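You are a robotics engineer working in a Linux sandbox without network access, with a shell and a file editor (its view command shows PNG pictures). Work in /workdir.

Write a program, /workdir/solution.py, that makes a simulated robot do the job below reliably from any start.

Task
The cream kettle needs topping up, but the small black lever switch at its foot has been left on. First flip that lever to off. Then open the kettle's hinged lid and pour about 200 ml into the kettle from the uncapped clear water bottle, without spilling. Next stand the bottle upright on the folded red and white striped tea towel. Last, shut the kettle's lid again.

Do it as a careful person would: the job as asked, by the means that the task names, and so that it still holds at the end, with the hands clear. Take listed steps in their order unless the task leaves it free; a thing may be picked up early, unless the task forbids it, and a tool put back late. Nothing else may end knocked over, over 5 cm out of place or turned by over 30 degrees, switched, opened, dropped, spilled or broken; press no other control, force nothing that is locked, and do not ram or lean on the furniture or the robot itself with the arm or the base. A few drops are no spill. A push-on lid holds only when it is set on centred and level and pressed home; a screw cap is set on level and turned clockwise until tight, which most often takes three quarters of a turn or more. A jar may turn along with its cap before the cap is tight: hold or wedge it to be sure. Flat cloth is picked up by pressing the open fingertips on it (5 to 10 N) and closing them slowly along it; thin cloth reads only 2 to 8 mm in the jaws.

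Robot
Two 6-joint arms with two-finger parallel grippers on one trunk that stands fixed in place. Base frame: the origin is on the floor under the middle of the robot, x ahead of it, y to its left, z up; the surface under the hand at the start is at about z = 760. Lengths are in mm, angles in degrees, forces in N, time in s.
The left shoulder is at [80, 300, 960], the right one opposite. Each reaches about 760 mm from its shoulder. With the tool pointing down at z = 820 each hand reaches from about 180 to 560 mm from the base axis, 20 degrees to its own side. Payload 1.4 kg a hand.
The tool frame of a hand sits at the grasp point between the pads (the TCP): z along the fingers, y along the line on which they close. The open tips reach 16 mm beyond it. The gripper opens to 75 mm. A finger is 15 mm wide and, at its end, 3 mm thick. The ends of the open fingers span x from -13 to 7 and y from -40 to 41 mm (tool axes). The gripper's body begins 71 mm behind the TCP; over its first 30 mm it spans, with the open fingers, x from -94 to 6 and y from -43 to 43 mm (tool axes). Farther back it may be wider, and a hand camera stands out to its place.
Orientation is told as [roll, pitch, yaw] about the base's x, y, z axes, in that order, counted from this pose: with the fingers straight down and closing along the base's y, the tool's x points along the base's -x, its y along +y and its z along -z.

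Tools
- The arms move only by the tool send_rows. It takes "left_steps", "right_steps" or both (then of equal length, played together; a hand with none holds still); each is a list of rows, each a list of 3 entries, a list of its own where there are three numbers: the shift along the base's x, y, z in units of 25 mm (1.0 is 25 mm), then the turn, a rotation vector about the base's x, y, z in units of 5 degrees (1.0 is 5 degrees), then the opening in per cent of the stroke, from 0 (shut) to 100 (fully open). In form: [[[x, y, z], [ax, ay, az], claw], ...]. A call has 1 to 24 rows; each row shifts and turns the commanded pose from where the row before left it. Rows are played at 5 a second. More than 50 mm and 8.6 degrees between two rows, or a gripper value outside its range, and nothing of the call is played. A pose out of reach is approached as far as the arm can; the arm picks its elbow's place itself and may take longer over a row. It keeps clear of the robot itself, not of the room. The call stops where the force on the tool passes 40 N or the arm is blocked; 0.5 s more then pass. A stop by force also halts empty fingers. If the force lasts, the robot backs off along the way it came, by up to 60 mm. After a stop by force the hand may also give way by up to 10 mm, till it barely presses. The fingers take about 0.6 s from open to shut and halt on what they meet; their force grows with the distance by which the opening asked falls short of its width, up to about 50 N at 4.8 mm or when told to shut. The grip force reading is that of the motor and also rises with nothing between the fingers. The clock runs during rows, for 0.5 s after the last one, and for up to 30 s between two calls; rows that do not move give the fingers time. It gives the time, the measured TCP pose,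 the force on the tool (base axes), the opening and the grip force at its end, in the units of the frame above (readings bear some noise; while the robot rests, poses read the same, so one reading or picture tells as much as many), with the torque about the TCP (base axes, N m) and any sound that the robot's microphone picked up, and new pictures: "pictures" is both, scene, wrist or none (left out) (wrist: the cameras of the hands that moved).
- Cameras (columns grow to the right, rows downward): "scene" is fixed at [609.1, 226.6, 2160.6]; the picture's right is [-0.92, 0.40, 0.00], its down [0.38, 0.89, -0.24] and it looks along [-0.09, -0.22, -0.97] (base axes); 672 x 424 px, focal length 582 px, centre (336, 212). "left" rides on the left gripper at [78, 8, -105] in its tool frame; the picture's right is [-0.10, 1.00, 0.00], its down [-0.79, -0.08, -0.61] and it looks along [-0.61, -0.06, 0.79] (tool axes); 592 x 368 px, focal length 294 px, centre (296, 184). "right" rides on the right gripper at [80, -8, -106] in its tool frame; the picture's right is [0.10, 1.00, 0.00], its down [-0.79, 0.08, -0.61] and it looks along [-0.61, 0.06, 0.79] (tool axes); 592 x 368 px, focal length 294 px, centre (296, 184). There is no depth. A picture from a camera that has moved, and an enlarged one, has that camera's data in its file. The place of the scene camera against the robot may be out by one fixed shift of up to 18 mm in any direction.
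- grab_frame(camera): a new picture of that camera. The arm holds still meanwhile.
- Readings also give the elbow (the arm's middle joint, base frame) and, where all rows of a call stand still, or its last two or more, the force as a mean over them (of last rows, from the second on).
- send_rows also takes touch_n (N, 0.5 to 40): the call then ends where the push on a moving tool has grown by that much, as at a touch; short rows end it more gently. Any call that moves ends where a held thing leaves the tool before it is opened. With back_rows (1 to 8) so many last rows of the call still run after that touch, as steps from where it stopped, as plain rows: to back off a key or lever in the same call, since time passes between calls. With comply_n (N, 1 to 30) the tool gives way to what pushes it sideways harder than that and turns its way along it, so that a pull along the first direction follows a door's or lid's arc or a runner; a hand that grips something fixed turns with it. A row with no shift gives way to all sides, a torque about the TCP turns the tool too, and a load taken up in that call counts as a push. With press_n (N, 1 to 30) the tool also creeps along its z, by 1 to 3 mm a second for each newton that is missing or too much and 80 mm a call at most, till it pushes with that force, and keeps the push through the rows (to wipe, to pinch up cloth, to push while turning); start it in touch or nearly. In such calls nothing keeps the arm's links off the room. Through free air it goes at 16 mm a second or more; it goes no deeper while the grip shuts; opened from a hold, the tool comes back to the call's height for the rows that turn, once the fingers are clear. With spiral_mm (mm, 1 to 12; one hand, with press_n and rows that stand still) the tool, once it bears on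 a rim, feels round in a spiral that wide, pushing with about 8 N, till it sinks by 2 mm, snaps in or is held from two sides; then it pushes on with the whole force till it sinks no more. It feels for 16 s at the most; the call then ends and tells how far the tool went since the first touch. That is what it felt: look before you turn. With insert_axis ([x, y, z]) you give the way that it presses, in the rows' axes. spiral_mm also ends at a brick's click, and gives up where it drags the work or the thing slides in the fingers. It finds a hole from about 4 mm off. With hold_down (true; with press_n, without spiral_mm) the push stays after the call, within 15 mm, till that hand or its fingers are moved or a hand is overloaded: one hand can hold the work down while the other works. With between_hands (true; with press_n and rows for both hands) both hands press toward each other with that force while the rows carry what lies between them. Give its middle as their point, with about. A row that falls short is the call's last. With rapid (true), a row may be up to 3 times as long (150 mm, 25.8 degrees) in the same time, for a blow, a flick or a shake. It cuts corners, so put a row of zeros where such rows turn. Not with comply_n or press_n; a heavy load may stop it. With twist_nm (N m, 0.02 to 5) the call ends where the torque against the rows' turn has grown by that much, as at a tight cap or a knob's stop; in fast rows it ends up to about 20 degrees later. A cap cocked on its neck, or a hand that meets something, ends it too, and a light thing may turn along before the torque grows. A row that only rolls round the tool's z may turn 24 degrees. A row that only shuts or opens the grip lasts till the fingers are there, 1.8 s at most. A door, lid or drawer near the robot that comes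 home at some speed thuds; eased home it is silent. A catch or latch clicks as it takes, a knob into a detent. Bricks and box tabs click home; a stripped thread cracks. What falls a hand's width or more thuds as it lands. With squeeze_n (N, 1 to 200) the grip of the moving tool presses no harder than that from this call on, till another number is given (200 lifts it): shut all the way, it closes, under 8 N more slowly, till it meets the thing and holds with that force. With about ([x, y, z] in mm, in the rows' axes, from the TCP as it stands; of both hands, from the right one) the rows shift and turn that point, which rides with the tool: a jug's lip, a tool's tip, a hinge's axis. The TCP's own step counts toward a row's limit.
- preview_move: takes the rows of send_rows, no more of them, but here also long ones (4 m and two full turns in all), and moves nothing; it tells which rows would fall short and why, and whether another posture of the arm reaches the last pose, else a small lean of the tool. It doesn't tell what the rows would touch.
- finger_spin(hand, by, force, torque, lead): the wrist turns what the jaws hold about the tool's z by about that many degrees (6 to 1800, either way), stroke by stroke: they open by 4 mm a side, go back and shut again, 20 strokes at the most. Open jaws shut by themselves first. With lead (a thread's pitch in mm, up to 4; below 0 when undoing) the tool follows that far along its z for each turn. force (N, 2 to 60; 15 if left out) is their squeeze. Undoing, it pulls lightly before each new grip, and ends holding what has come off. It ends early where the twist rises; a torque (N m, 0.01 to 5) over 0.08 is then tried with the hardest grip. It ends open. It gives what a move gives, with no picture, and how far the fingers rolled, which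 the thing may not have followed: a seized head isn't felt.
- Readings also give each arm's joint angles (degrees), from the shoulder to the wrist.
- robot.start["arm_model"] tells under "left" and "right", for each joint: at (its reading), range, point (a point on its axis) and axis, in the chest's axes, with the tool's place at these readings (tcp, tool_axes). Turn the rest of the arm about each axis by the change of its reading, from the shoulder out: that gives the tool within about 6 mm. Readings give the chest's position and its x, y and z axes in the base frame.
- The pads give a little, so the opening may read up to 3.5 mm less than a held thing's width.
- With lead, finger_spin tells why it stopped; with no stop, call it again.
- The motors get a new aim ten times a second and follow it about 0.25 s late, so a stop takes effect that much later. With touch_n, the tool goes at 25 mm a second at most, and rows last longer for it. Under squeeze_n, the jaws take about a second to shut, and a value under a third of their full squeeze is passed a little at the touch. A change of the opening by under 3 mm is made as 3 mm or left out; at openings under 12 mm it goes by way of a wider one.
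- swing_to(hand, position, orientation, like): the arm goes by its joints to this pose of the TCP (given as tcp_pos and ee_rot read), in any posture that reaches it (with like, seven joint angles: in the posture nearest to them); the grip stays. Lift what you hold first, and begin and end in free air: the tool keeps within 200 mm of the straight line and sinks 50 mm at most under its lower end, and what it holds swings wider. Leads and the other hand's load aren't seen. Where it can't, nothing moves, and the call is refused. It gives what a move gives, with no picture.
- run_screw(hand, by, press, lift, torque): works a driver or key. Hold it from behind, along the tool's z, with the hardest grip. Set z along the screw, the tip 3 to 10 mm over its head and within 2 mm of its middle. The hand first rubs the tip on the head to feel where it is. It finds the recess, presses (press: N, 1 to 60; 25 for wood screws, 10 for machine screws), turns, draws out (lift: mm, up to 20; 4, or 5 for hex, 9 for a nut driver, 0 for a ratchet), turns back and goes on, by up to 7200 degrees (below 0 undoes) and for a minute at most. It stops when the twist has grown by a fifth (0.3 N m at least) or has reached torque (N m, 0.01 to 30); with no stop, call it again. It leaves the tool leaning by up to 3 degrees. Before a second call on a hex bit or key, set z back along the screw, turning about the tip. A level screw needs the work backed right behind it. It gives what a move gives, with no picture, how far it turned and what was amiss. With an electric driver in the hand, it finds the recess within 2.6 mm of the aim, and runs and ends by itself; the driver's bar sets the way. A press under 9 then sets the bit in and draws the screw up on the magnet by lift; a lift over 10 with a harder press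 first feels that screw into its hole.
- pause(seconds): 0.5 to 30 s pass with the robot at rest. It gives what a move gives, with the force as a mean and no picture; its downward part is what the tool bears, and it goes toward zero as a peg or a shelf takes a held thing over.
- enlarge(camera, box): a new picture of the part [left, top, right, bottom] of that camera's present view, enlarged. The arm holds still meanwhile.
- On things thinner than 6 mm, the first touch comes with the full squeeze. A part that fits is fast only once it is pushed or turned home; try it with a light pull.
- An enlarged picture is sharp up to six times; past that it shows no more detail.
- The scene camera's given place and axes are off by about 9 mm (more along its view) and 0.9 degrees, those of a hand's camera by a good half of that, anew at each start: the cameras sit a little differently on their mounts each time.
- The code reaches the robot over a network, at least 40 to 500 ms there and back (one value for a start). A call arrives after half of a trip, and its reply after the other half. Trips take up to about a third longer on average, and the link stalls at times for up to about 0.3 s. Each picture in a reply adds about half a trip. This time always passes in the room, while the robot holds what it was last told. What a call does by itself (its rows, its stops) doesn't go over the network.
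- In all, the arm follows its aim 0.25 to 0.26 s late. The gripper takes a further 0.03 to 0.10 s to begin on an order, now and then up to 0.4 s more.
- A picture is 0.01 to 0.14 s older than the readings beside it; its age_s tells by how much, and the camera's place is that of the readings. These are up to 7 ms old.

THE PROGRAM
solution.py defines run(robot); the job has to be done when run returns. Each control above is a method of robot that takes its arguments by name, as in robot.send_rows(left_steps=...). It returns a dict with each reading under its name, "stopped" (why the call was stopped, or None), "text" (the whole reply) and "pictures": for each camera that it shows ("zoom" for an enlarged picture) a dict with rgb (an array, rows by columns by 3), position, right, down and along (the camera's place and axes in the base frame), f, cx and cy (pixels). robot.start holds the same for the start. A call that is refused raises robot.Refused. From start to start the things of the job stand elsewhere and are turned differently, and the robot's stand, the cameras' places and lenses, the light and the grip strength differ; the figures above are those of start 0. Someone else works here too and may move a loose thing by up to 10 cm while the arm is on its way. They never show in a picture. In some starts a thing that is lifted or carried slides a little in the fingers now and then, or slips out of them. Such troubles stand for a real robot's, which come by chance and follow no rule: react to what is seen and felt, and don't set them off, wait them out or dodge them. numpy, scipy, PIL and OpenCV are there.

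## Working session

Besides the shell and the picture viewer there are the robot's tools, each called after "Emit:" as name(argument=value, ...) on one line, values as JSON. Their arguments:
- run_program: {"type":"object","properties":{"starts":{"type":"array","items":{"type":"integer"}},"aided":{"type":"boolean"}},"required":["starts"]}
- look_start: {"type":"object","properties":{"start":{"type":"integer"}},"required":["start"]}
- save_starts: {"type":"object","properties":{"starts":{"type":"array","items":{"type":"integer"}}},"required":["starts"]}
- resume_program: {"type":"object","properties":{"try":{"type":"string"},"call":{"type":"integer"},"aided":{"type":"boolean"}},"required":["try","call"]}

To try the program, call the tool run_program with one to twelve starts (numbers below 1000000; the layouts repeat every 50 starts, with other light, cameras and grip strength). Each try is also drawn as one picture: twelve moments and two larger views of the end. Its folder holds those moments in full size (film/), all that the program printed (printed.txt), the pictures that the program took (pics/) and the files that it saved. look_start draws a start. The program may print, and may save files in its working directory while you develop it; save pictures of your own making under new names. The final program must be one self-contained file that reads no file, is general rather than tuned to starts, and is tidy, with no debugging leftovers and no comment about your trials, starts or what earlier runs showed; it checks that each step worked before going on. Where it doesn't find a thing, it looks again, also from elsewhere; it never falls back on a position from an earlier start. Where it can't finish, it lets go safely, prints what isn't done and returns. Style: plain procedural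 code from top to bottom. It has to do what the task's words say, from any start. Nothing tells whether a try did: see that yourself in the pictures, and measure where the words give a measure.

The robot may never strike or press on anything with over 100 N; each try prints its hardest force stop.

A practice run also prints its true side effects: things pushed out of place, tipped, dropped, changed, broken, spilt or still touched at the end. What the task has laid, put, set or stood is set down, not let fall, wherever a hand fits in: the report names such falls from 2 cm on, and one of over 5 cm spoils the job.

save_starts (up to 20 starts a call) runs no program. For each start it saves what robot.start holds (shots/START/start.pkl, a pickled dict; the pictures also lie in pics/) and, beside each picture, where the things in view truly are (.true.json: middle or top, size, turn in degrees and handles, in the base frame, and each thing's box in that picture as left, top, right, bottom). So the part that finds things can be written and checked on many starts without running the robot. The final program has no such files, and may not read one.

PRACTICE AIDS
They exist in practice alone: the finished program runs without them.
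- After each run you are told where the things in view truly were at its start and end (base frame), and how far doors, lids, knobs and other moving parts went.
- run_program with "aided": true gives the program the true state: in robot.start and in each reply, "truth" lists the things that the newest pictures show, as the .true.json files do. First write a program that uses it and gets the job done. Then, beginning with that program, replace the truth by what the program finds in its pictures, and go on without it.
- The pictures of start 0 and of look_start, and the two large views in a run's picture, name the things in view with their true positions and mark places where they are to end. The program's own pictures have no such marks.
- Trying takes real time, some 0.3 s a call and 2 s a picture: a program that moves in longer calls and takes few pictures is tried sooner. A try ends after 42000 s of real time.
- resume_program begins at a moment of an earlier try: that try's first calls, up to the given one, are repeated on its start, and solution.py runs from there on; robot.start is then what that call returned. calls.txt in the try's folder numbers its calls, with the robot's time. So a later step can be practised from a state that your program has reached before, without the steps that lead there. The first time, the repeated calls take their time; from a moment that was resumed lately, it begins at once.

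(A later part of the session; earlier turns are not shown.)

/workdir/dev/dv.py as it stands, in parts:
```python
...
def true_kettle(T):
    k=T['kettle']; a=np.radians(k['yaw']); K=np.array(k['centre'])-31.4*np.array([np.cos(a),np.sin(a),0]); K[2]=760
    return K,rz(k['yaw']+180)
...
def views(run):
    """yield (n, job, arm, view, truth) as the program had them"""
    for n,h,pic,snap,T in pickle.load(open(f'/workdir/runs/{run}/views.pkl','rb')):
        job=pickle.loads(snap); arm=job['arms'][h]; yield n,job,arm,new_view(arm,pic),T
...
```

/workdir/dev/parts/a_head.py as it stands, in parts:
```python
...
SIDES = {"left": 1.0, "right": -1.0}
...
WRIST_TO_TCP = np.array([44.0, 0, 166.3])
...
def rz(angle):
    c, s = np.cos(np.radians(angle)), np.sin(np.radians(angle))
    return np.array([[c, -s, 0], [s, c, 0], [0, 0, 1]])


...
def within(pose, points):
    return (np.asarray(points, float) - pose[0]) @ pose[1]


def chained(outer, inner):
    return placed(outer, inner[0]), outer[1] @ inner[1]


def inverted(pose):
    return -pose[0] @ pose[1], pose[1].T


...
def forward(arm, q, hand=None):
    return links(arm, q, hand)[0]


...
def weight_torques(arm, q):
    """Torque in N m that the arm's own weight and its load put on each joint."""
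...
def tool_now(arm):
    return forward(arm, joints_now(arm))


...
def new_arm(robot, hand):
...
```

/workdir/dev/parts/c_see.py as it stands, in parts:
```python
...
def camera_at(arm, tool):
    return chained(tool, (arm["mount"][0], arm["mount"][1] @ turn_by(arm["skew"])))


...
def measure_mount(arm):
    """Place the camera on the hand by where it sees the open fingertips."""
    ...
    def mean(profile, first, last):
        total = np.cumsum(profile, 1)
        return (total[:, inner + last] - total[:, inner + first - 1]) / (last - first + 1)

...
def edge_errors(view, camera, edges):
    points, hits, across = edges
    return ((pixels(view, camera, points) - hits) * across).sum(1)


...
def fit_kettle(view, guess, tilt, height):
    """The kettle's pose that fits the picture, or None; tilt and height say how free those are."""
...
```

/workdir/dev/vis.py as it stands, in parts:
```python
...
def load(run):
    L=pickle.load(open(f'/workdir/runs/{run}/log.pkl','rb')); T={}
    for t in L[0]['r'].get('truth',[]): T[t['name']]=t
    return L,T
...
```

```bash
cd /workdir/dev; cat parts/g_carry.py parts/h_run.py hook.py build.py dv.py; ls /workdir /workdir/runs 2>/dev/null | head -60
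```

```text
# ---------------------------------------------------------------- planning for the bottle

def grip_of(pitch, height):
    """The bottle's pose in the hand that takes it from the side."""
    axes = pointing(0, pitch)
    return inverted((height * UP + (13 - 0.45 * pitch) * axes[:, 2], axes))


def holding(bottle, hold):
    """The tool pose that gives the held bottle this pose."""
    return chained(bottle, inverted(hold))


def standing(foot, heading, back=0.0, up=0.0):
    return foot + circle(-back, up, heading), rz(heading)


def pouring(job, way, tilt):
    """The bottle's pose at a tilt, with its lip over the kettle from 45 degrees on."""
    heading, spin, high = way
    lip = placed(job["kettle"], [4, 0, RIM]) + circle(-24 - 2.3 * max(45 - tilt, 0), high + 0.9 * (85 - tilt), heading)
    axes = rz(heading) @ ry(tilt)
    return lip - axes @ LIP, axes @ rz(spin)


def rate(job, arm, hold, bottles, gap, floor=-np.inf):
    """How easily the bottle is held at these poses, by the joints' leeway and the room; 0 will not do."""
    path = []
    for bottle in bottles:
        path.append(inverse(arm, holding(bottle, hold)))
        if leeway(path[-1]) < max(3, floor):
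            return -1.0
    room = min(clearance(job, dict(arm, hold=hold), q, gap) for q in path)
    return min(min(map(leeway, path)), 1.5 * (room - 6), 20)


def best_side(job, arm, hold, foot):
    """The rating and heading of the best way to reach a bottle that stands at foot."""
    offsets = (0, 0), (0, 45), (BOTTLE_NEAR, 15)
    ratings = [(rate(job, arm, hold, [standing(foot, heading, *offset) for offset in offsets], STROKE), heading)
               for heading in range(-180, 180, 8)]
    return max(ratings, key=lambda entry: entry[0] - abs(wrapped(entry[1] - bearing(foot - arm["root"]))) / 30
               - 99 * (entry[0] <= 0))


def best_pour(job, arm, hold):
    """The rating of the best way to pour, and its heading, the bottle's spin and the lip's height."""
    best = -1.0, None
    spout = bearing(job["kettle"][1][:, 0])
    for high, spin, heading in itertools.product((35, 47, 60, 75), (90, 105, 75, 120, 60), range(70, 291, 11)):
        cost = (high - 35) / 5 + abs(spin - 90) / 10
        for way in ((spout + heading, spin, high), (spout + heading, -spin, high)):
            if 20 - cost > best[0]:
                bottles = [pouring(job, way, tilt) for tilt in (93, 0, 75, 60, 45, 22)]
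                rating = rate(dict(job, lid=LID_OPEN), arm, hold, bottles, 64, best[0] + cost)
                if rating > 0:
                    best = max(best, (max(rating - cost, rating / 20), way), key=lambda entry: entry[0])
    return best


def plan_bottle(job):
    """The arm, the grip and the way to pour that serve best to take, pour and set down."""
    best = 0.0, None
    for (pitch, height, cost), arm in itertools.product(GRIPS, job["arms"].values()):
        hold = grip_of(pitch, height)
        rating = min(best_side(job, arm, hold, job[name])[0] for name in ("bottle", "towel"))
        if max(rating - cost, rating / 20) > best[0]:
            ease, way = best_pour(job, arm, hold)
            rating = min(rating, ease + 5) if way else 0
            best = max(best, (max(rating - cost, rating / 20), (arm, hold, way)), key=lambda entry: entry[0])
    if best[1] is None:
        raise Unfinished("neither arm can take the bottle, pour from it and reach the towel")
    return best[1]


# ---------------------------------------------------------------- handling the bottle

def bottle_now(arm):
    return chained(tool_now(arm), arm["hold"])


def carry(job, arm, goal):
    """Take the bottle upright to a pose, swinging it round the shoulder."""
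    def polar(pose):
        offset = pose[0] - arm["root"]
        return np.array([length(offset[:2]), bearing(offset), offset[2],
                         wrapped(bearing(pose[1][:, 0]) - bearing(offset))])

    start, end = polar(bottle_now(arm)), polar(goal)
    detours = itertools.product((0, 50, 100, 150, -50), (0, 60, 140))
    for inward, upward in sorted(detours, key=lambda detour: abs(detour[0]) + detour[1]):
        t = np.linspace(0, 1, 25)[:, None]
        places = start + t * (end - start) + np.minimum(1, 4 * np.minimum(t, 1 - t)) * [-inward, 0, upward, 0]
        path = [inverse(arm, holding((arm["root"] + circle(out, z, swing), rz(swing + turn)), arm["hold"]))
                for out, swing, z, turn in places]
        if min(map(leeway, path)) > 0:
            room = [clearance(job, arm, q, arm["gap"]) for q in path]
            if min(room) > min(20, room[0] - 4, room[-1] - 4):
                follow(job, arm, path[1:], 20)
                return check_hold(job, arm)
    raise Unfinished("no clear way for the bottle")


def check_hold(job, arm):
    """Make sure that the bottle is still in the hand, and see where it sits there."""
    if arm["gap"] < 45:
        arm.update(hold=None, load=0.0)
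        raise Slipped("the bottle slipped out of the hand")
    pose, shown = fit_bottle(look(job, arm), bottle_now(arm), [3, 1.5, 8, 0.3, 3, 0])
    if shown[1] > 0.2 and shown[2] > 0.15:
        arm["hold"] = chained(inverted(tool_now(arm)), pose)


def sight_bottle(job, arm, doubt):
    """Refresh the standing bottle's place from the hand before it. Returns whether it is where it was."""
    pose, shown = fit_bottle(look(job, arm), (job["bottle"], np.eye(3)), [doubt, doubt, 3, 0.5, 0.5, 0])
    there = shown[1] > 0.3 and shown[2] > 0.1 and length(pose[0] - job["bottle"]) < 2 * doubt
    if there:
        job["bottle"] = pose[0]
    return there


def take_bottle(job, arm, hold):
    """Grip the bottle from the side and lift it. Returns whether it is in the hand."""
    heading = best_side(job, arm, hold, job["bottle"])[1]
    near = holding(standing(job["bottle"], heading, BOTTLE_NEAR, 15), hold)
    travel(job, arm, solved(arm, [near])[0])
    if all(sight_bottle(job, arm, doubt) and reach(job, arm, holding(standing(job["bottle"], heading, back), hold))
           for back, doubt in ((62, 12), (30, 5), (0, 4))):
        for _ in range(2):
            set_fingers(job, arm, 0, squeeze_n=20)
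        if 50 < arm["gap"] < 66:
            arm.update(hold=hold, load=0.48)
            reach(job, arm, holding(standing(job["bottle"], heading, 0, 45), hold), 8, 4)
            if arm["gap"] > 45:
                return True
    arm.update(hold=None, load=0.0)
    set_fingers(job, arm, STROKE, squeeze_n=200)
    glide(job, arm, near)
    return False


def weigh(job, arm):
    """The load in grams, from how far the soft arm hangs below its command when rocked out of its friction."""
    middle = inverse(arm, arm["aim"], WRIST_TO_TCP)
    rock = np.array([0, 0.8, 0.8, 0.8, 0, 0])
    ends, hang = (0, 1, -1, 1, -1, 1, -1, 1, 0), []
    for start, end in zip(ends, ends[1:]):
        shares = [*np.linspace(start, end, 7)[1:], end, end]
        send(job, arm, [forward(arm, middle + share * rock, WRIST_TO_TCP) for share in shares])
        hang.append(arm["aim"][0][2] - forward(arm, arm["read"], WRIST_TO_TCP)[0][2])
    q = arm["read"]
    per_gram = (forward(arm, q + give_to_load(arm, q, 0.1))[0][2] - forward(arm, q)[0][2]) / 100
    return np.mean(hang[1:-1]) / per_gram


def tip(job, arm, way, start, end, speed, load=None):
    tilts = np.linspace(start, end, 2 + int(abs(end - start) / 4))[1:]
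    path = solved(arm, [holding(pouring(job, way, tilt), arm["hold"]) for tilt in tilts])
    return follow(job, arm, path, speed, load=load)


def pour(job, arm, way, tare):
    """Tilt the bottle as far as its shape asks for, weigh it, and add what is missing."""
    before = None
    for attempt in range(4):
        reach(job, arm, holding(pouring(job, way, 0), arm["hold"]), tolerance=3)
        mass = weigh(job, arm) - tare
        check_hold(job, arm)
        job["poured"] += 0 if before is None else before - mass
        missing, water, before = WANTED - job["poured"], mass - BOTTLE_MASS, mass
        if missing < 18 or water < 30 or attempt == 3:
            break
        arm["sag"] = arm["sag"] + give_to_load(arm, arm["read"], arm["load"] - mass / 1000)
        arm["load"] = mass / 1000
        brink = np.interp(water, HELD_BACK, AT_TILT) - 4
        tilt = np.interp(water - missing - STILL_RUNNING, HELD_BACK, AT_TILT)
        if not tip(job, arm, way, 0, 55, 20):
            reach(job, arm, holding(pouring(job, way, 55), arm["hold"]), tolerance=3)
            if not tip(job, arm, way, 55, brink, 15):
                tip(job, arm, way, brink, tilt, 5.8 * 1.5 * (tilt - brink) / 22, (mass - missing) / 1000)
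        tip(job, arm, way, np.degrees(np.arccos(bottle_now(arm)[1][2, 2])), 45, 45)
        tip(job, arm, way, 45, 0, 20)
    if abs(missing) > 40:
        print("About %.0f ml went into the kettle instead of %.0f." % (job["poured"], WANTED))


def fill_kettle(job):
    for _ in range(4):
        arm, hold, way = plan_bottle(job)
        ready = holding(pouring(job, way, 0), hold)
        travel(job, arm, solved(arm, [ready])[0])
        tare = weigh(job, arm)
        try:
            if take_bottle(job, arm, hold):
                carry(job, arm, pouring(job, way, 0))
                pour(job, arm, way, tare)
                return
        except Slipped:
            set_fingers(job, arm, STROKE, squeeze_n=200)
        park(job, arm)
        find(job, "bottle")
    raise Unfinished("the bottle could not be taken")


def set_down(job, arm, foot):
    """Lower the bottle until the place bears it, let go and draw back."""
    heading = best_side(job, arm, arm["hold"], foot)[1]
    carry(job, arm, standing(foot, heading, 0, 40))
    reach(job, arm, holding(standing(foot, heading, 0, 10), arm["hold"]), tolerance=2.5)
    glide(job, arm, holding(standing(foot, heading, 0, -3), arm["hold"]), 4, push=NO_PUSH)
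    glide(job, arm, holding(standing(foot, heading, 0, -3), arm["hold"]), 6, push=NO_PUSH, load=0.0)
    hold, job["bottle"] = arm["hold"], bottle_now(arm)[0]
    glide(job, arm, tool_now(arm), 6, push=NO_PUSH)
    arm["hold"] = None
    set_fingers(job, arm, STROKE, squeeze_n=200)
    for back, up in ((35, 3), (BOTTLE_NEAR, 15)):
        glide(job, arm, holding(standing(job["bottle"], heading, back, up), hold), 8)


def stand_bottle(job):
    arm = next(arm for arm in job["arms"].values() if arm["hold"] is not None)
    hold = arm["hold"]
    for _ in range(3):
        if arm["hold"] is not None or take_bottle(job, arm, hold):
            find(job, "towel")
            set_down(job, arm, job["towel"])
        standing_there = sight_bottle(job, arm, 10)
        park(job, arm)
        if not standing_there:
            find(job, "bottle")
        find(job, "towel")
        if length((job["bottle"] - job["towel"])[:2]) < 40:
            return
    raise Unfinished("the bottle does not stand on the towel")


# ---------------------------------------------------------------- the job

def new_job(robot):
    job = dict(robot=robot, arms={hand: new_arm(robot, hand) for hand in SIDES},
               kettle=None, bottle=None, towel=None, lid=0.0, poured=0.0, clicked=False)
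    for arm in job["arms"].values():
        new_view(arm, robot.start["pictures"][arm["hand"]])
    return job


def let_go(job):
    """Stand the bottle down if it is held, open the fingers and draw the hands back."""
    for arm in job["arms"].values():
        try:
            if arm["hold"] is not None:
                set_down(job, arm, job["bottle"])
            glide(job, arm, tool_now(arm), push=NO_PUSH)
            if arm["opening"] == 0:
                set_fingers(job, arm, min(arm["gap"] + 20, STROKE), squeeze_n=200)
                glide(job, arm, backed(tool_now(arm), 55))
            park(job, arm)
        except (Unfinished, job["robot"].Refused) as trouble:
            print("The %s hand is not clear: %s." % (arm["hand"], trouble))


def run(robot):
    job = new_job(robot)
    steps = [("find the kettle, the bottle and the towel", survey), ("flip the lever off", switch_off),
             ("open the lid", open_lid), ("pour the water", fill_kettle),
             ("stand the bottle on the towel", stand_bottle), ("shut the lid", shut_lid)]
    for index, (_, step) in enumerate(steps):
        try:
            step(job)
        except (Unfinished, robot.Refused) as trouble:
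            print("Stopped: %s. Not done: %s." % (trouble, "; ".join(name for name, _ in steps[index:])))
            let_go(job)
            return
    print("Done; about %.0f ml were poured." % job["poured"])


# ================= development hooks
import sys,time,pickle,traceback
np.set_printoptions(precision=1,suppress=True,linewidth=220)
_out=None
def P(*a): print(*a,file=_out,flush=True)
class Tap:
    def __init__(s,robot):
        s._r=robot; s.start=robot.start; s.Refused=robot.Refused; s.log=[('start',{},robot.start)]; s.truth={}; s.n=0; s.t=0; s._note(robot.start)
    def _note(s,r):
        s.t=r.get('t',s.t)
        for t in r.get('truth',[]):
            o=s.truth.get(t['name']); s.truth[t['name']]=t
            if o and 'centre' in t and length(np.subtract(o['centre'],t['centre']))>8 and t['name'] not in('kettle lid','kettle switch','lid','dial') and 'cord' not in t['name']: P('   MOVED',s.n,t['name'],o['centre'],t['centre'],t.get('tilt'))
    def __getattr__(s,name):
        f=getattr(s._r,name)
        def call(**kw):
            t0=time.time(); r=f(**kw); r['real']=time.time()-t0; s.n+=1; s._note(r)
            s.log.append((name,kw,r))
            odd=[l for l in r['text'].split('\n') if not l.startswith(('left_','right_','t:','chest','head')) and 'joints allow' not in l] if name not in('grab_frame','enlarge') else []
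            if odd or r.get('stopped'): P('   !',s.n,name,r.get('stopped'),str(odd)[:200])
            return r
        return call
def _tr(job,n,k): return job['robot'].truth.get(n,{}).get(k)
def _kerr(job):
    k=job['robot'].truth.get('kettle')
    if not k or job['kettle'] is None: return ''
    a=np.radians(k['yaw']); K=np.array(k['centre'])-31.4*np.array([np.cos(a),np.sin(a),0]); K[2]=760
    return f"Kerr {job['kettle'][0]-K} {wrapped(bearing(job['kettle'][1][:,0])-k['yaw']-180):.1f} tilt {k['tilt']}"
def _berr(job,p):
    b=job['robot'].truth.get('water bottle')
    return '' if not b or p is None else f"Berr {placed(p,[0,0,106.5])-b['centre']} tilt {np.degrees(np.arccos(min(1,p[1][2,2]))):.1f}/{b['tilt']}"
def _snap(job):
    j={k:v for k,v in job.items() if k!='robot'}
    j['arms']={h:{k:v for k,v in a.items() if k not in('views','brightest')} for h,a in job['arms'].items()}
    return pickle.dumps(j)
_snaps={}; _views=[]
def _wrap(name,show):
    f=globals()[name]
    def g(job,*a,**k):
        n0=job['robot'].n
        if name in STEPS: _snaps[name]=(n0,_snap(job))
        r=f(job,*a,**k)
        s=show(job,r,*a)
        if s is not None: P(f"{n0:3d}-{job['robot'].n:3d} {job['robot'].t:5.0f} {name}",s)
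        return r
    globals()[name]=g
STEPS=('survey','switch_off','open_lid','fill_kettle','stand_bottle','shut_lid')
for _n in STEPS: _wrap(_n,lambda job,r:'=====')
_wrap('study_kettle',lambda job,r,arm,*a:f"{arm['hand']} {len(arm['views'])} {_kerr(job)} off {arm['offsets']}")
_wrap('sight_kettle',lambda job,r,arm,*a:f"{arm['hand']} {arm['read'].round()} {_kerr(job)}")
_wrap('find',lambda job,r,name:f"{name} {job[name]} true {_tr(job,'water bottle' if name=='bottle' else 'folded tea towel','centre')}")
_wrap('plan_hook',lambda job,r:(r[0]['hand'],r[1]))
_wrap('plan_knob',lambda job,r:(r[0]['hand'],)+tuple(r[1:]))
_wrap('plan_bottle',lambda job,r:(r[0]['hand'],r[1][0],np.array(r[2])))
_wrap('lever_angle',lambda job,r,arm:(float(r),_tr(job,'kettle switch','now')))
_wrap('lid_angle',lambda job,r,arm:(float(r),_tr(job,'kettle lid','now')))
_wrap('grip_knob',lambda job,r,arm,*a:(bool(r),arm['gap']))
_wrap('knob_held_at',lambda job,r,arm:(np.array(r),arm['gap']))
_wrap('set_fingers',lambda job,r,arm,o:(arm['gap'],job['robot'].log[-1][2][arm['hand']+'_finger_force']) if o==0 else None)
_wrap('reach',lambda job,r,arm,pose,*a:None if r else f"MISS {tool_now(arm)[0]-pose[0]}")
_wrap('sight_bottle',lambda job,r,arm,d:f"{r} {_berr(job,(job['bottle'],np.eye(3)))}")
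_wrap('check_hold',lambda job,r,arm:f"{arm['hold'][0]} {np.degrees(arm['hold'][1][:,2])} {_berr(job,bottle_now(arm))} gap {arm['gap']}")
_wrap('weigh',lambda job,r,arm:round(r))
_wrap('tip',lambda job,r,arm,way,a,b,*x:f"{a:.1f}->{b:.1f} is {np.degrees(np.arccos(bottle_now(arm)[1][2,2])):.1f} lip {within(job['kettle'],placed(bottle_now(arm),rz(-way[1])@LIP))} {r} real {job['robot'].log[-1][2]['real']:.0f}")
_wrap('set_down',lambda job,r,arm,foot:f"{job['bottle']} foot {foot}")
_nv=new_view
def new_view(arm,picture):
    v=_nv(arm,picture)
    if _job: _views.append((_job[0]['robot'].n,arm['hand'],dict(rgb=picture['rgb'],f=picture['f'],cx=picture['cx'],cy=picture['cy']),_snap(_job[0]),dict(_job[0]['robot'].truth)))
    return v
_job=[]; _nj=new_job
def new_job(robot):
    if RESUME:
        job=pickle.loads(pickle.load(open(f'/workdir/runs/{RESUME[0]}/snaps.pkl','rb'))[RESUME[1]][1]); job['robot']=robot
        for a in job['arms'].values(): a.update(views=[],brightest=0)
        for n in STEPS[:STEPS.index(RESUME[1])]: globals()[n]=lambda job:None
    else: job=_nj(robot)
    for n in SKIP: globals()[n]=lambda job:None
    _job[:]=[job]; return job
_run=run
def run(robot):
    global _out
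    _out=open('out.txt','w'); tap=Tap(robot); t=time.time()
    try: _run(tap)
    except Exception: P(traceback.format_exc()); print(traceback.format_exc()[-500:])
    P('calls',tap.n,'real',round(time.time()-t),'cpu',round(time.process_time()))
    pickle.dump([(n,k,{a:b for a,b in r.items() if a!='pictures'}) for n,k,r in tap.log],open('log.pkl','wb'))
    pickle.dump(_snaps,open('snaps.pkl','wb')); pickle.dump(_views,open('views.pkl','wb'))
RESUME=None; SKIP=()
"""build.py final | build.py dev ['extra code']"""
import sys,glob
s=''.join(open(f).read() for f in sorted(glob.glob('/workdir/dev/parts/*.py')))
if sys.argv[1]!='final': s+=open('/workdir/dev/hook.py').read()+'\n'.join(sys.argv[2:])+'\n'
compile(s,'solution.py','exec'); open('/workdir/solution.py','w').write(s); print(len(s.split('\n')),'lines')
"""dev harness: loads parts, logs robot calls"""
import sys,glob,pickle,time,traceback,os
import numpy as np
np.set_printoptions(precision=1,suppress=True,linewidth=200)
for _f in sorted(glob.glob('/workdir/dev/parts/*.py')): exec(compile(open(_f).read(),_f,'exec'),globals())
class Tap:
    def __init__(s,robot):
        s._r=robot; s.start=robot.start; s.Refused=robot.Refused; s.log=[('start',{},robot.start)]; s.truth={}; s.n=0; s._note(robot.start)
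    def _note(s,r):
        for t in r.get('truth',[]): s.truth[t['name']]=t
    def __getattr__(s,name):
        f=getattr(s._r,name)
        def call(**kw):
            t0=time.time(); r=f(**kw); r['real']=time.time()-t0; s.n+=1; s.log.append((name,kw,r)); s._note(r)
            odd=[l for l in r['text'].split('\n') if not l.startswith(('left_','right_','t:','chest','head')) and 'joints allow' not in l] if name not in('grab_frame','enlarge') else []
            if odd or r.get('stopped'): print('   !',s.n,name,r.get('stopped'),odd)
            return r
        return call
def true_kettle(T):
    k=T['kettle']; a=np.radians(k['yaw']); K=np.array(k['centre'])-31.4*np.array([np.cos(a),np.sin(a),0]); K[2]=760
    return K,rz(k['yaw']+180)
def dump(job,name='job.pkl'):
    j={k:v for k,v in job.items() if k not in('robot','seen','reply')}
    j['arms']={h:{k:v for k,v in a.items() if k!='views'} for h,a in job['arms'].items()}
    j['calls']=job['robot'].n
    pickle.dump(j,open(name,'wb'))
def restore(robot,path):
    job=pickle.load(open(path,'rb')); job['robot']=robot; job['seen']=[]
    for a in job['arms'].values(): a['views']=[]
    return job
def harness(robot,body,quiet=True):
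    if quiet: sys.stdout=open('out.txt','w',buffering=1)
    tap=Tap(robot); t=time.time()
    try: body(tap)
    except Exception: print(traceback.format_exc()); sys.__stdout__.write(traceback.format_exc()[-600:])
    finally:
        print('calls',tap.n,'real',round(time.time()-t),'cpu',round(time.process_time())); pickle.dump(tap.log,open('log.pkl','wb'))
def say(job,arm,tag,pose=None):
    now=tool_now(arm); e='' if pose is None else f"err {now[0]-pose[0]} {turn_of(now[1]@pose[1].T)}"
    print(f"{job['robot'].n:3d} {job['reply']['t']:6.1f} {arm['hand'][0]} {tag:10s}",now[0],e,'F',arm['force'],'T',list(arm['torque'].round(2).tolist()),'gap',arm['gap'],job['reply'][arm['hand']+'_finger_force'])
def tile(ims,cols,w=None,out='/workdir/dev/s.png'):
    ims=[np.clip(i,0,255).astype(np.uint8) for i in ims]
    w=w or ims[0].shape[1]; h=round(ims[0].shape[0]*w/ims[0].shape[1])
    ims=[cv2.resize(i,(w,h),interpolation=cv2.INTER_AREA if i.shape[1]>w else cv2.INTER_CUBIC) for i in ims]
    ims+= [ims[0]*0]*(-len(ims)%cols)
    cv2.imwrite(out,np.vstack([np.hstack(ims[i:i+cols]) for i in range(0,len(ims),cols)])[...,::-1])
def replay(run,jobfile):
    """yield (n, job, arm, view, reply) for each wrist picture of a logged run"""
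    L=pickle.load(open(f'/workdir/runs/{run}/log.pkl','rb')); job=pickle.load(open(jobfile if '/' in jobfile else f'/workdir/runs/{run}/{jobfile}','rb'))
    job['truth']={}
    for a in job['arms'].values(): a.setdefault('slack',np.zeros(6)); a.setdefault('tcp',WRIST_TO_TCP)
    for n,(name,kw,r) in enumerate(L):
        for t in r.get('truth',[]): job['truth'][t['name']]=t
        if 'left_tcp_pos' in r:
            for a in job['arms'].values(): take_readings(a,r)
        if name in('grab_frame','enlarge') and kw['camera'] in SIDES:
            arm=job['arms'][kw['camera']]; yield n,job,arm,new_view(arm,list(r['pictures'].values())[0]),r
def dots(im,uv,col=(0,255,0),r=1.2):
    for u in np.reshape(uv,(-1,2)): cv2.circle(im,tuple(int(x) for x in np.round((np.clip(u,-99,3000)-.5)*16)),int(r*16),col,-1,cv2.LINE_AA,4)
    return im
def lines(im,uv,col=(0,255,0),closed=True):
    cv2.polylines(im,[np.round((np.clip(uv,-999,3000)-.5)*16).astype(np.int32)],closed,col,1,cv2.LINE_AA,4); return im
def views(run):
    """yield (n, job, arm, view, truth) as the program had them"""
    for n,h,pic,snap,T in pickle.load(open(f'/workdir/runs/{run}/views.pkl','rb')):
        job=pickle.loads(snap); arm=job['arms'][h]; yield n,job,arm,new_view(arm,pic),T
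def label(v,s,w=592):
    im=np.ascontiguousarray(np.clip(v['rgb'] if isinstance(v,dict) else v,0,255).astype(np.uint8)); cv2.putText(im,str(s),(5,20),0,.6,(0,255,0),2); return im
/workdir:
dev
pics
runs
shots
solution.py
start0

/workdir/runs:
002_start1
005_start0
006_start0
007_start10
007_start20
007_start28
008_start0
008_start13
008_start19
008_start9
009_start0
010_start0
011_start0
011_start9
012_start0
013_start0
014_start0
015_start0
016_start0
017_start0
018_start0
019_start0
020_start0
021_start0
022_start1
022_start12
```

```bash
cd /workdir/dev; cat t22.py; grep -v '^   ' ../runs/022_start12/out.txt | head -50
```

```text
from dv import *
run=sys.argv[1]; last=int(sys.argv[2])
V={'left':[],'right':[]}
job0=pickle.loads(pickle.load(open(f'/workdir/runs/{run}/snaps.pkl','rb'))['switch_off'][1])
for n,job,arm,v,T in views(run):
    if n<=last and v['f']<330:
        a=job0['arms'][arm['hand']]; a2=dict(a,read=arm['read'],slack=arm['slack']); v['camera']=camera_at(a2,tool_now(a2))
        if fit_kettle(v,job0['kettle'],1,8) is not None and v['share']>.75: V[arm['hand']].append(v)
        TT=T
KT=true_kettle(TT); print('true',KT[0],'fit',job0['kettle'][0],[len(v) for v in V.values()])
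spread = np.r_[1.2, 2, 2, 2.5, 2.5, 4, 1e-3, 0.08, 0.1, 0.3, 0.3, 0.3, 0.4, 0.4, 0.4, 1.5, 1, 2.5]
for h,vs in V.items():
    arm=job0['arms'][h]; print(h,'mount',arm['mount'][0],'tcp',arm['tcp']-WRIST_TO_TCP,'skew',arm['skew'],'flex',arm['flex']*10)
    for v in vs: v['weight']=weight_torques(arm,v['read'])
    for free in (1e-3,30):
        def err(x):
            own=x[3:]*spread; arm.update(skew=own[12:15],tcp=WRIST_TO_TCP+own[15:]); K=(KT[0]+[x[0]*free,x[1]*free,0],KT[1]@rz(x[2]))
            return np.concatenate([edge_errors(v,chained(inverted(K),camera_at(arm,forward(arm,v['read']+own[:6]+own[6:12]*v['weight']))),v['edges']) for v in vs])
        r=least_squares(lambda x:np.r_[err(x)/3,x],np.zeros(21)); print('  free',free,'rms %.3f cost %.1f'%(np.sqrt(np.mean(err(r.x)**2)),2*r.cost),'K',r.x[:3]*[free,free,1],'off',(r.x[3:]*spread)[:6],'tcp',(r.x[3:]*spread)[15:])
  6- 23    61 study_kettle left 6 Kerr [-14.2  -6.8   1. ] -1.3 tilt 0 off [-0.   0.2  0.1  3.5 -1.1 -0.1]
 23- 41   109 study_kettle right 6 Kerr [-1.2 13.8  1.6] 1.1 tilt 0 off [ 2.8  0.3 -0.5 -2.5 -3.  -3.3]
 41-111   225 find bottle [497.2 300.  760. ] true [500.0, 289.0, 866.0]
111-121   252 find towel [365.8 -29.5 777. ] true [371.0, -29.0, 768.0]
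121-149   333 study_kettle left 14 Kerr [-2.7 17.4  0.1] 2.5 tilt 0 off [ 2.2  0.4 -0.5  3.5 -1.  -0.8]
149-186   431 study_kettle right 14 Kerr [-0.2 22.1  0.3] 3.0 tilt 0 off [ 3.5 -0.5 -0.  -2.7 -2.9 -3.6]
  0-186   431 survey =====
186-186   431 plan_hook ('right', (20, 33, -90))
186-190   440 sight_kettle right [ 33.  15. 129. -24. -16. -68.] Kerr [ 2.3 20.7  1.1] 0.8 tilt 0
196-197   453 set_fingers (26.6, 6.5)
197-198   455 set_fingers (22.4, 14.4)
198-199   456 set_fingers (17.5, 27.6)
204-206   466 sight_kettle right [ 33.  15. 128. -24. -17. -68.] Kerr [-0.8 22.2 -0.3] 1.8 tilt 0
206-207   466 lever_angle (-4.0, 0.0)
186-210   476 switch_off =====
210-210   476 plan_knob ('right', -80)
210-213   481 sight_kettle right [ 27.  20. 115.  -9.  -1.   6.] Kerr [ 0.9 20.7  0.7] 2.3 tilt 0
213-214   481 lid_angle (-1.0, -0.0)
219-220   493 set_fingers (21.7, 58.8)
214-220   493 grip_knob (True, 21.7)
220-220   493 knob_held_at (array([0.2, 2.3]), 21.7)
221-221   495 knob_held_at (array([0.5, 3.8]), 21.7)
222-222   498 knob_held_at (array([0.6, 6.1]), 21.3)
223-223   500 knob_held_at (array([1.1, 6.5]), 21.3)
224-224   502 knob_held_at (array([1. , 5.7]), 21.3)
225-225   504 knob_held_at (array([1.2, 7.5]), 20.9)
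226-226   506 knob_held_at (array([2.5, 4.9]), 20.5)
227-227   509 knob_held_at (array([10.5,  9.7]), 20.5)
231-231   529 knob_held_at (array([73.3,  3.1]), 20.5)
235-238   545 sight_kettle right [ 27.  20. 115. -10.  -2.   7.] Kerr [ 0.4 24.1  0.9] 2.1 tilt 0
238-239   545 lid_angle (1.5, 2.9)
245-246   558 set_fingers (21.7, 59.3)
239-246   558 grip_knob (True, 21.7)
246-246   558 knob_held_at (array([2.6, 0.1]), 21.7)
247-247   560 knob_held_at (array([4.4, 2. ]), 21.7)
248-248   562 knob_held_at (array([7.6, 4.3]), 21.7)
252-252   582 knob_held_at (array([81. ,  2.4]), 21.7)
256-259   596 sight_kettle right [ 27.  20. 115. -10.  -1.   7.] Kerr [-0.3 23.4  0.7] 2.4 tilt 0
259-260   596 lid_angle (74.0, 82.0)
270-271   618 set_fingers (0.0, 45.6)
260-271   618 grip_knob (False, 0.0)
275-279   633 sight_kettle right [ 27.  20. 115. -10.  -1.   6.] Kerr [ 1.3 21.4  0.7] 2.2 tilt 0
279-280   633 lid_angle (3.0, 2.9)
calls 285 real 701 cpu 29
```

```bash
cd /workdir/dev; cat > t23.py <<'E'
from dv import *
import json
rows=[]
for s in sorted(map(int,os.listdir('/workdir/shots'))):
    st=pickle.load(open(f'/workdir/shots/{s}/start.pkl','rb'))
    class R: start=st
    o=[s]
    for h in SIDES:
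        arm=new_arm(R,h); p=st['pictures'][h]; arm['lens']=dict(f=p['f'],centre=np.array([p['cx'],p['cy']],float))
        m0=arm['mount'][0].copy(); measure_mount(arm)
        o+=[p['f'],*m0,*(arm['mount'][0]-m0)]
    rows.append(o)
print(np.array(rows))
E
python3 t23.py
```

```text
[[   0.   294.2   77.1    7.4 -104.1   10.2    1.   -10.2  294.2   80.    -8.4 -106.2    0.5    1.1   -4.4]
 [   1.   294.2   78.3    7.9 -106.1    2.9   -2.8    0.1  294.2   80.    -8.3 -105.9    0.2    0.4    0.1]
 [   2.   294.2   78.3    7.6 -106.    -5.9    1.1   -1.4  294.2   80.    -8.5 -106.2   -5.4   -2.9    6. ]
 [   3.   294.2   76.6    7.2 -103.6   16.1   14.2  -32.   294.2   79.7   -8.5 -106.2    0.7    6.2   -1.9]
 [   4.   294.2   78.2    7.6 -106.     2.1   -0.7   -4.2  294.2   79.9   -8.4 -106.1    2.6    2.6   -0.3]
 [   5.   294.2   78.2    7.9 -106.    -5.6    5.     1.1  294.2   79.9   -8.2 -106.     3.1   -2.4   -0. ]
 [   6.   294.2   78.3    7.5 -105.9   -4.1   -2.7    6.3  294.2   80.    -8.3 -106.    -2.7   -3.8   -1.9]
 [   7.   294.2   78.6    7.9 -106.1    4.8    2.4    4.   294.2   79.8   -8.7 -106.    -4.9    4.5    5.1]
 [   8.   294.2   78.5    7.5 -106.2   -4.1   -0.6   12.2  294.2   79.9   -8.6 -106.2   -2.9   -3.2   11. ]
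 [   9.   294.2   77.9    7.7 -105.7    5.5   -2.9   -0.9  294.2   79.7   -8.5 -105.9    7.2   -2.     1.5]
 [  10.   294.2   78.2    7.5 -106.1    3.3   -3.     0.6  294.2   80.    -8.4 -106.2    2.7    0.    -4.7]
 [  11.   294.2   78.8    7.7 -105.6    6.7    3.3    5.7  294.2   79.8   -8.5 -106.1    0.7    0.7   -0. ]
 [  12.   294.2   78.     7.4 -106.    -7.2   -0.5   17.6  294.2   79.7   -8.4 -106.2    2.     1.4   -1.8]
 [  13.   294.2   78.7    7.7 -105.8    0.1    1.6   -2.1  294.2   80.2   -8.4 -106.2   -3.2   -4.5   -0.5]
 [  14.   294.2   78.3    7.8 -106.2   -1.7    3.5    3.1  294.2   80.    -8.5 -106.    -2.    -4.5    7.7]
 [  15.   294.2   78.4    7.5 -106.     1.1   -1.5    0.4  294.2   80.1   -8.5 -105.9   -5.8    3.1    3.6]
 [  16.   294.2   78.3    7.8 -105.7    7.7    1.3   -7.1  294.2   80.1   -8.3 -106.    -3.9   -1.    -2.2]
 [  17.   294.2   78.3    7.6 -106.    -0.4    2.1    2.5  294.2   80.    -8.4 -106.1   -0.1    6.4    3.3]
 [  18.   294.2   78.3    7.8 -106.1  -10.    -5.3   14.5  294.2   79.7   -8.5 -106.3    4.4   -5.7    3.7]
 [  19.   294.2   78.6    7.5 -105.7    0.3   -2.    -1.7  294.2   80.1   -8.3 -106.    -3.9   -0.1    2.5]
 [  20.   294.2   78.4    7.5 -105.9   -0.2    0.9    2.8  294.2   79.9   -8.3 -106.2   -3.2    1.2    3.4]
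 [  21.   294.2   78.3    7.6 -106.1   -0.6    4.9    3.4  294.2   80.    -8.6 -105.6    2.4    6.3   -3.6]
 [  22.   294.2   78.9    7.4 -106.2    0.9   -0.3    9.3  294.2   79.8   -8.2 -105.8   -3.9   -0.7   -1.4]
 [  23.   294.2   78.     7.9 -105.9   -2.3    0.5    3.5  294.2   80.1   -8.4 -105.8    5.2   -3.5    1.9]
 [  24.   294.2   78.4    7.7 -105.8   -4.1    3.7    4.8  294.2   79.8   -8.1 -106.2   -1.3   -4.4   -1.5]
 [  25.   294.2   78.2    7.8 -106.     1.     3.8   -4.4  294.2   80.1   -8.3 -106.     2.     0.7   -2.8]
 [  26.   294.2   78.5    7.4 -105.7   10.6    3.7   -5.6  294.2   79.7   -8.4 -106.2    0.9   -2.7    1.2]
 [  27.   294.2   78.1    7.7 -105.8   -5.9    0.9   11.   294.2   80.1   -8.6 -106.2  -11.9    9.9   24.3]
 [  28.   294.2   78.4    7.4 -106.     2.6   -2.5   -4.7  294.2   80.    -8.3 -106.4    0.7   -5.4    4.7]
 [  29.   294.2   78.2    7.6 -106.    -0.2    1.6    3.9  294.2   80.    -8.4 -105.9    2.2   -4.1   -1.2]
 [  30.   294.2   78.1    7.4 -106.     3.4   -6.9    5.5  294.2   79.9   -8.3 -106.1    1.5    3.1    7.7]
 [  31.   294.2   78.4    7.6 -105.9    5.9    1.8    2.9  294.2   79.7   -8.3 -106.1   -7.5   -5.     0.8]
 [  32.   294.2   78.4    7.6 -106.3    0.5    0.    10.3  294.2   79.5   -8.4 -106.2   -2.4    1.1    2.8]
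 [  33.   294.2   78.4    7.7 -106.1    6.6    1.2   -4.3  294.2   79.7   -8.1 -106.     2.2   -1.2    1.9]
 [  34.   294.2   78.5    7.8 -106.    -2.2    3.     2.5  294.2   80.2   -8.4 -106.     1.1    3.9    3.8]
 [  35.   294.2   78.     7.4 -105.3   10.    -3.9   -8.4  294.2   80.2   -8.6 -106.1    2.3    5.5   -9.2]
 [  36.   294.2   78.3    7.8 -105.8   -0.1   -3.1    4.2  294.2   79.8   -8.6 -105.9   -3.3    6.6   -1.9]
 [  37.   294.2   78.5    7.6 -106.     2.7    0.1    1.   294.2   79.6   -8.5 -106.    -1.     2.7    2.8]
 [  38.   294.2   78.1    7.4 -106.1   -3.1    0.     6.4  294.2   79.6   -8.3 -106.2    5.6    0.4    0.5]
 [  39.   294.2   78.3    7.6 -105.9    7.7   -1.2   -6.   294.2   80.    -8.5 -106.    -1.2   -1.8   -0.7]
 [  40.   294.2   78.3    7.4 -106.     6.2    3.5   -4.4  294.2   79.7   -8.4 -106.    -6.9    1.     4.6]
 [  41.   294.2   78.4    7.8 -106.1    6.4   -2.    -2.   294.2   79.9   -8.1 -106.1   -2.    -3.9    9.6]
 [  42.   294.2   78.3    7.6 -106.3    0.5    5.2   -4.8  294.2   80.1   -8.5 -106.2    0.5    0.2    0.2]
 [  43.   294.2   78.2    7.6 -105.9    1.1   -0.2   -0.1  294.2   80.1   -8.3 -106.    -1.9    2.2    0.4]
 [  44.   294.2   78.3    7.1 -106.1    8.1   -1.    -1.6  294.2   79.7   -8.  -106.1    0.     0.     0. ]
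 [  45.   294.2   78.5    7.8 -106.    -2.9    5.     6.3  294.2   79.5   -8.5 -106.1   -2.    -3.9    6.2]
 [  46.   294.2   78.4    7.8 -106.    -9.2   -3.     6.5  294.2   80.1   -8.2 -106.3   -1.9   -3.3    0.8]
 [  47.   294.2   78.7    7.7 -105.9   -1.6    4.5   -0.6  294.2   79.6   -8.4 -105.9   -2.6    2.7    5.3]
 [  48.   294.2   79.     8.  -105.2   -2.3    0.    -1.4  294.2   79.8   -8.  -105.9    3.4    2.4    3.5]
 [  49.   294.2   78.3    7.5 -106.     0.8    9.9    7.   294.2   79.4   -8.3 -105.1    7.    -0.9   -9.8]
 [  50.   294.2   78.4    7.5 -106.1   11.     4.6    2.3  294.2   80.3   -8.1 -106.2   -1.3   -1.8   -0.8]
 [  53.   294.2   78.6    7.8 -105.5    2.4   14.3  -23.4  294.2   80.1   -8.6 -105.8    1.7   -0.2   -2.7]
 [  67.   294.2   78.5    7.7 -106.    -0.1   -5.5   -0.5  294.2   79.7   -8.5 -105.7   -9.1   -2.9    4.3]
 [  82.   294.2   78.4    7.9 -106.     4.6    1.8    0.2  294.2   80.1   -8.6 -106.1   -1.     2.3    1.6]
 [ 101.   294.2   78.4    7.7 -106.    -1.1   -1.8   -4.5  294.2   79.7   -8.4 -106.    -5.2    4.5    6.6]
 [ 122.   294.2   78.1    7.6 -106.    -5.1    3.1    5.9  294.2   79.6   -8.5 -106.3   -0.8    5.1   -4.5]]
```

```bash
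cd /workdir/dev; cat > t24.py <<'E'
from dv import *
run=sys.argv[1]; last=int(sys.argv[2])
V={'left':[],'right':[]}
job0=pickle.loads(pickle.load(open(f'/workdir/runs/{run}/snaps.pkl','rb'))['switch_off'][1])
for n,job,arm,v,T in views(run):
    if n<=last and v['f']<330:
        a=job0['arms'][arm['hand']]; a2=dict(a,read=arm['read'],slack=arm['slack']); v['camera']=camera_at(a2,tool_now(a2))
        p=fit_kettle(v,job0['kettle'],1,8)
        if p is not None and v['share']>.75:
            v['n']=n; v['own']=np.sqrt(np.mean(edge_errors(v,chained(inverted(p),v['camera']),v['edges'])**2)); V[arm['hand']].append(v)
        TT=T
KT=true_kettle(TT); print('true',KT[0],'fit',job0['kettle'][0],[len(v) for v in V.values()])
base = np.r_[1.2, 2, 2, 2.5, 2.5, 4, 1e-3, 0.08, 0.1, 0.3, 0.3, 0.3, 0.4, 0.4, 0.4, 1.5, 1, 2.5]
for h,vs in V.items():
    arm=job0['arms'][h]; print(h,'mount',arm['mount'][0],'own rms',np.round([v['own'] for v in vs],2).tolist())
    m0=arm['mount']
    for v in vs: v['weight']=weight_torques(arm,v['read'])
    for tag,ex,free in (('none',[0,0,0,0,0,0,0],0),('mount',[10,10,10,0,0,0,0],0),('f',[0,0,0,.05,0,0,0],0),('k1',[0,0,0,0,.1,0,0],0),('c',[0,0,0,0,0,10,10],0),('f+k1',[0,0,0,.05,.1,0,0],0),('all',[10,10,10,.05,.1,10,10],0),('all+K',[10,10,10,.05,.1,10,10],30)):
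        spread=np.r_[base,ex]
        def err(x):
            own=x[3:]*spread; arm.update(skew=own[12:15],tcp=WRIST_TO_TCP+own[15:18],mount=(m0[0]+own[18:21],m0[1])); K=(KT[0]+[x[0]*free,x[1]*free,0],KT[1]@rz(x[2]))
            out=[]
            for v in vs:
                cam=chained(inverted(K),camera_at(arm,forward(arm,v['read']+own[:6]+own[6:12]*v['weight'])))
                pts,hits,across=v['edges']; p=within(cam,pts); u=p[:,:2]/p[:,2:]; u=u*(1+own[22]*(u**2).sum(1,keepdims=True))*(1+own[21])
                out.append(((v['centre']+own[23:25]+v['f']*u-hits)*across).sum(1))
            return out
        r=least_squares(lambda x:np.r_[np.concatenate(err(x))/3,x],np.zeros(3+len(spread))); o=r.x[3:]*spread
        print('  %-6s rms %.3f cost %.1f'%(tag,np.sqrt(np.mean(np.concatenate(err(r.x))**2)),2*r.cost),'K',r.x[:3]*[free,free,1],'off',o[:6],'tcp',o[15:18],'mount',o[18:21],'f,k1',(o[21:23]*100),'c',o[23:])
    print('    ',np.round([np.sqrt(np.mean(e**2)) for e in err(r.x)],2).tolist())
    arm['mount']=m0
E
python3 t24.py 022_start12 186
```

```text
true [650.   -9.6 760. ] fit [649.8  12.5 760.3] [16, 16]
left mount [ 70.5   7.  -87.5] own rms [0.28, 0.46, 0.38, 0.44, 0.32, 0.49, 0.29, 0.37, 0.45, 0.34, 0.42, 0.37, 0.4, 0.37, 0.45, 0.47]
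  none   rms 1.474 cost 385.3 K [0. 0. 2.] off [ 0.9  1.6 -1.9  3.  -0.8 -1.7] tcp [-2.4  0.   2.8] mount [0. 0. 0.] f,k1 [0. 0.] c [0. 0.]
  mount  rms 1.471 cost 381.2 K [0. 0. 2.] off [ 0.9  1.5 -1.9  3.  -0.8 -1.7] tcp [-0.1  0.   0.2] mount [-2.7  0.1  2.8] f,k1 [0. 0.] c [0. 0.]
  f      rms 1.458 cost 380.2 K [0. 0. 2.] off [ 0.9  1.7 -1.9  3.  -0.8 -1.6] tcp [-3.3 -0.   5. ] mount [0. 0. 0.] f,k1 [-0.8  0. ] c [0. 0.]
  k1     rms 1.468 cost 382.4 K [0. 0. 2.] off [ 0.9  1.6 -1.9  3.  -0.9 -1.6] tcp [-2.5 -0.   3.4] mount [0. 0. 0.] f,k1 [ 0.  -0.7] c [0. 0.]
  c      rms 1.471 cost 382.1 K [0. 0. 2.] off [ 0.9  1.5 -1.9  3.  -0.8 -1.7] tcp [-2.3  0.1  2.1] mount [-0.  0. -0.] f,k1 [-0.  0.] c [0.7 2.6]
  f+k1   rms 1.445 cost 375.7 K [0. 0. 2.] off [ 0.9  1.7 -1.9  3.  -0.8 -1.6] tcp [-3.6 -0.1  6. ] mount [ 0.  0. -0.] f,k1 [-1.  -0.8] c [0. 0.]
  all    rms 1.423 cost 354.7 K [0.  0.  1.9] off [ 0.9  1.6 -1.7  2.9 -0.8 -1.5] tcp [-0.1 -0.   0.5] mount [-5.1 -0.2  7.5] f,k1 [-1.8 -1.6] c [-0.4  3.5]
  all+K  rms 1.019 cost 184.2 K [-19.1  -7.1   0.5] off [-0.4 -0.6  0.   3.5 -1.  -1.3] tcp [-0.  -0.  -0.1] mount [-1.8 -0.6 -1.7] f,k1 [-0.5  0.2] c [-0.5  2.7]
     [1.07, 0.92, 0.86, 0.86, 1.95, 0.78, 0.51, 1.16, 0.98, 1.51, 0.84, 1.06, 0.98, 0.79, 0.97, 0.86]
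right mount [  81.9   -7.  -108.3] own rms [0.28, 0.33, 0.32, 0.28, 0.16, 0.32, 0.2, 0.29, 0.38, 0.46, 0.4, 0.24, 0.36, 0.38, 0.3, 0.37]
  none   rms 1.036 cost 200.9 K [0. 0. 1.] off [ 1.7 -1.6  1.2 -2.5 -2.7 -3.8] tcp [ 0.6  0.4 -4.4] mount [0. 0. 0.] f,k1 [0. 0.] c [0. 0.]
  mount  rms 1.036 cost 197.3 K [0. 0. 1.] off [ 1.6 -1.5  1.2 -2.5 -2.7 -3.9] tcp [ 0.   0.  -0.3] mount [ 0.7  0.9 -4.3] f,k1 [0. 0.] c [0. 0.]
  f      rms 1.036 cost 198.6 K [0. 0. 1.] off [ 1.6 -1.5  1.2 -2.5 -2.7 -3.8] tcp [-0.1  0.4 -2.9] mount [0. 0. 0.] f,k1 [-0.6  0. ] c [0. 0.]
  k1     rms 1.025 cost 195.3 K [0.  0.  1.1] off [ 1.6 -1.5  1.2 -2.5 -2.7 -3.9] tcp [ 0.3  0.5 -3.2] mount [0. 0. 0.] f,k1 [ 0. -2.] c [0. 0.]
  c      rms 1.016 cost 193.4 K [0. 0. 1.] off [ 1.6 -1.4  1.2 -2.5 -2.7 -3.7] tcp [ 0.6  0.3 -3.3] mount [0. 0. 0.] f,k1 [0. 0.] c [-1.8 -3.7]
  f+k1   rms 1.023 cost 193.5 K [0.  0.  1.1] off [ 1.6 -1.4  1.2 -2.5 -2.7 -3.9] tcp [-0.3  0.5 -1.9] mount [ 0. -0. -0.] f,k1 [-0.6 -1.9] c [0. 0.]
  all    rms 1.016 cost 189.9 K [0.  0.  1.1] off [ 1.6 -1.4  1.2 -2.5 -2.7 -3.9] tcp [-0.   0.  -0.1] mount [-0.   0.8 -1.9] f,k1 [-0.4 -1. ] c [-0.8 -2.8]
  all+K  rms 0.756 cost 107.2 K [ 15.5 -10.2   0. ] off [ 0.3 -0.1 -0.4 -2.7 -2.9 -4.3] tcp [-0.  0. -0.] mount [-0.2  1.6 -0.3] f,k1 [ 0.2 -1.5] c [-0.3 -2.6]
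     [0.41, 0.81, 1.49, 0.6, 0.88, 0.71, 0.58, 0.92, 0.42, 0.55, 0.84, 0.62, 0.89, 0.9, 0.45, 0.42]
```

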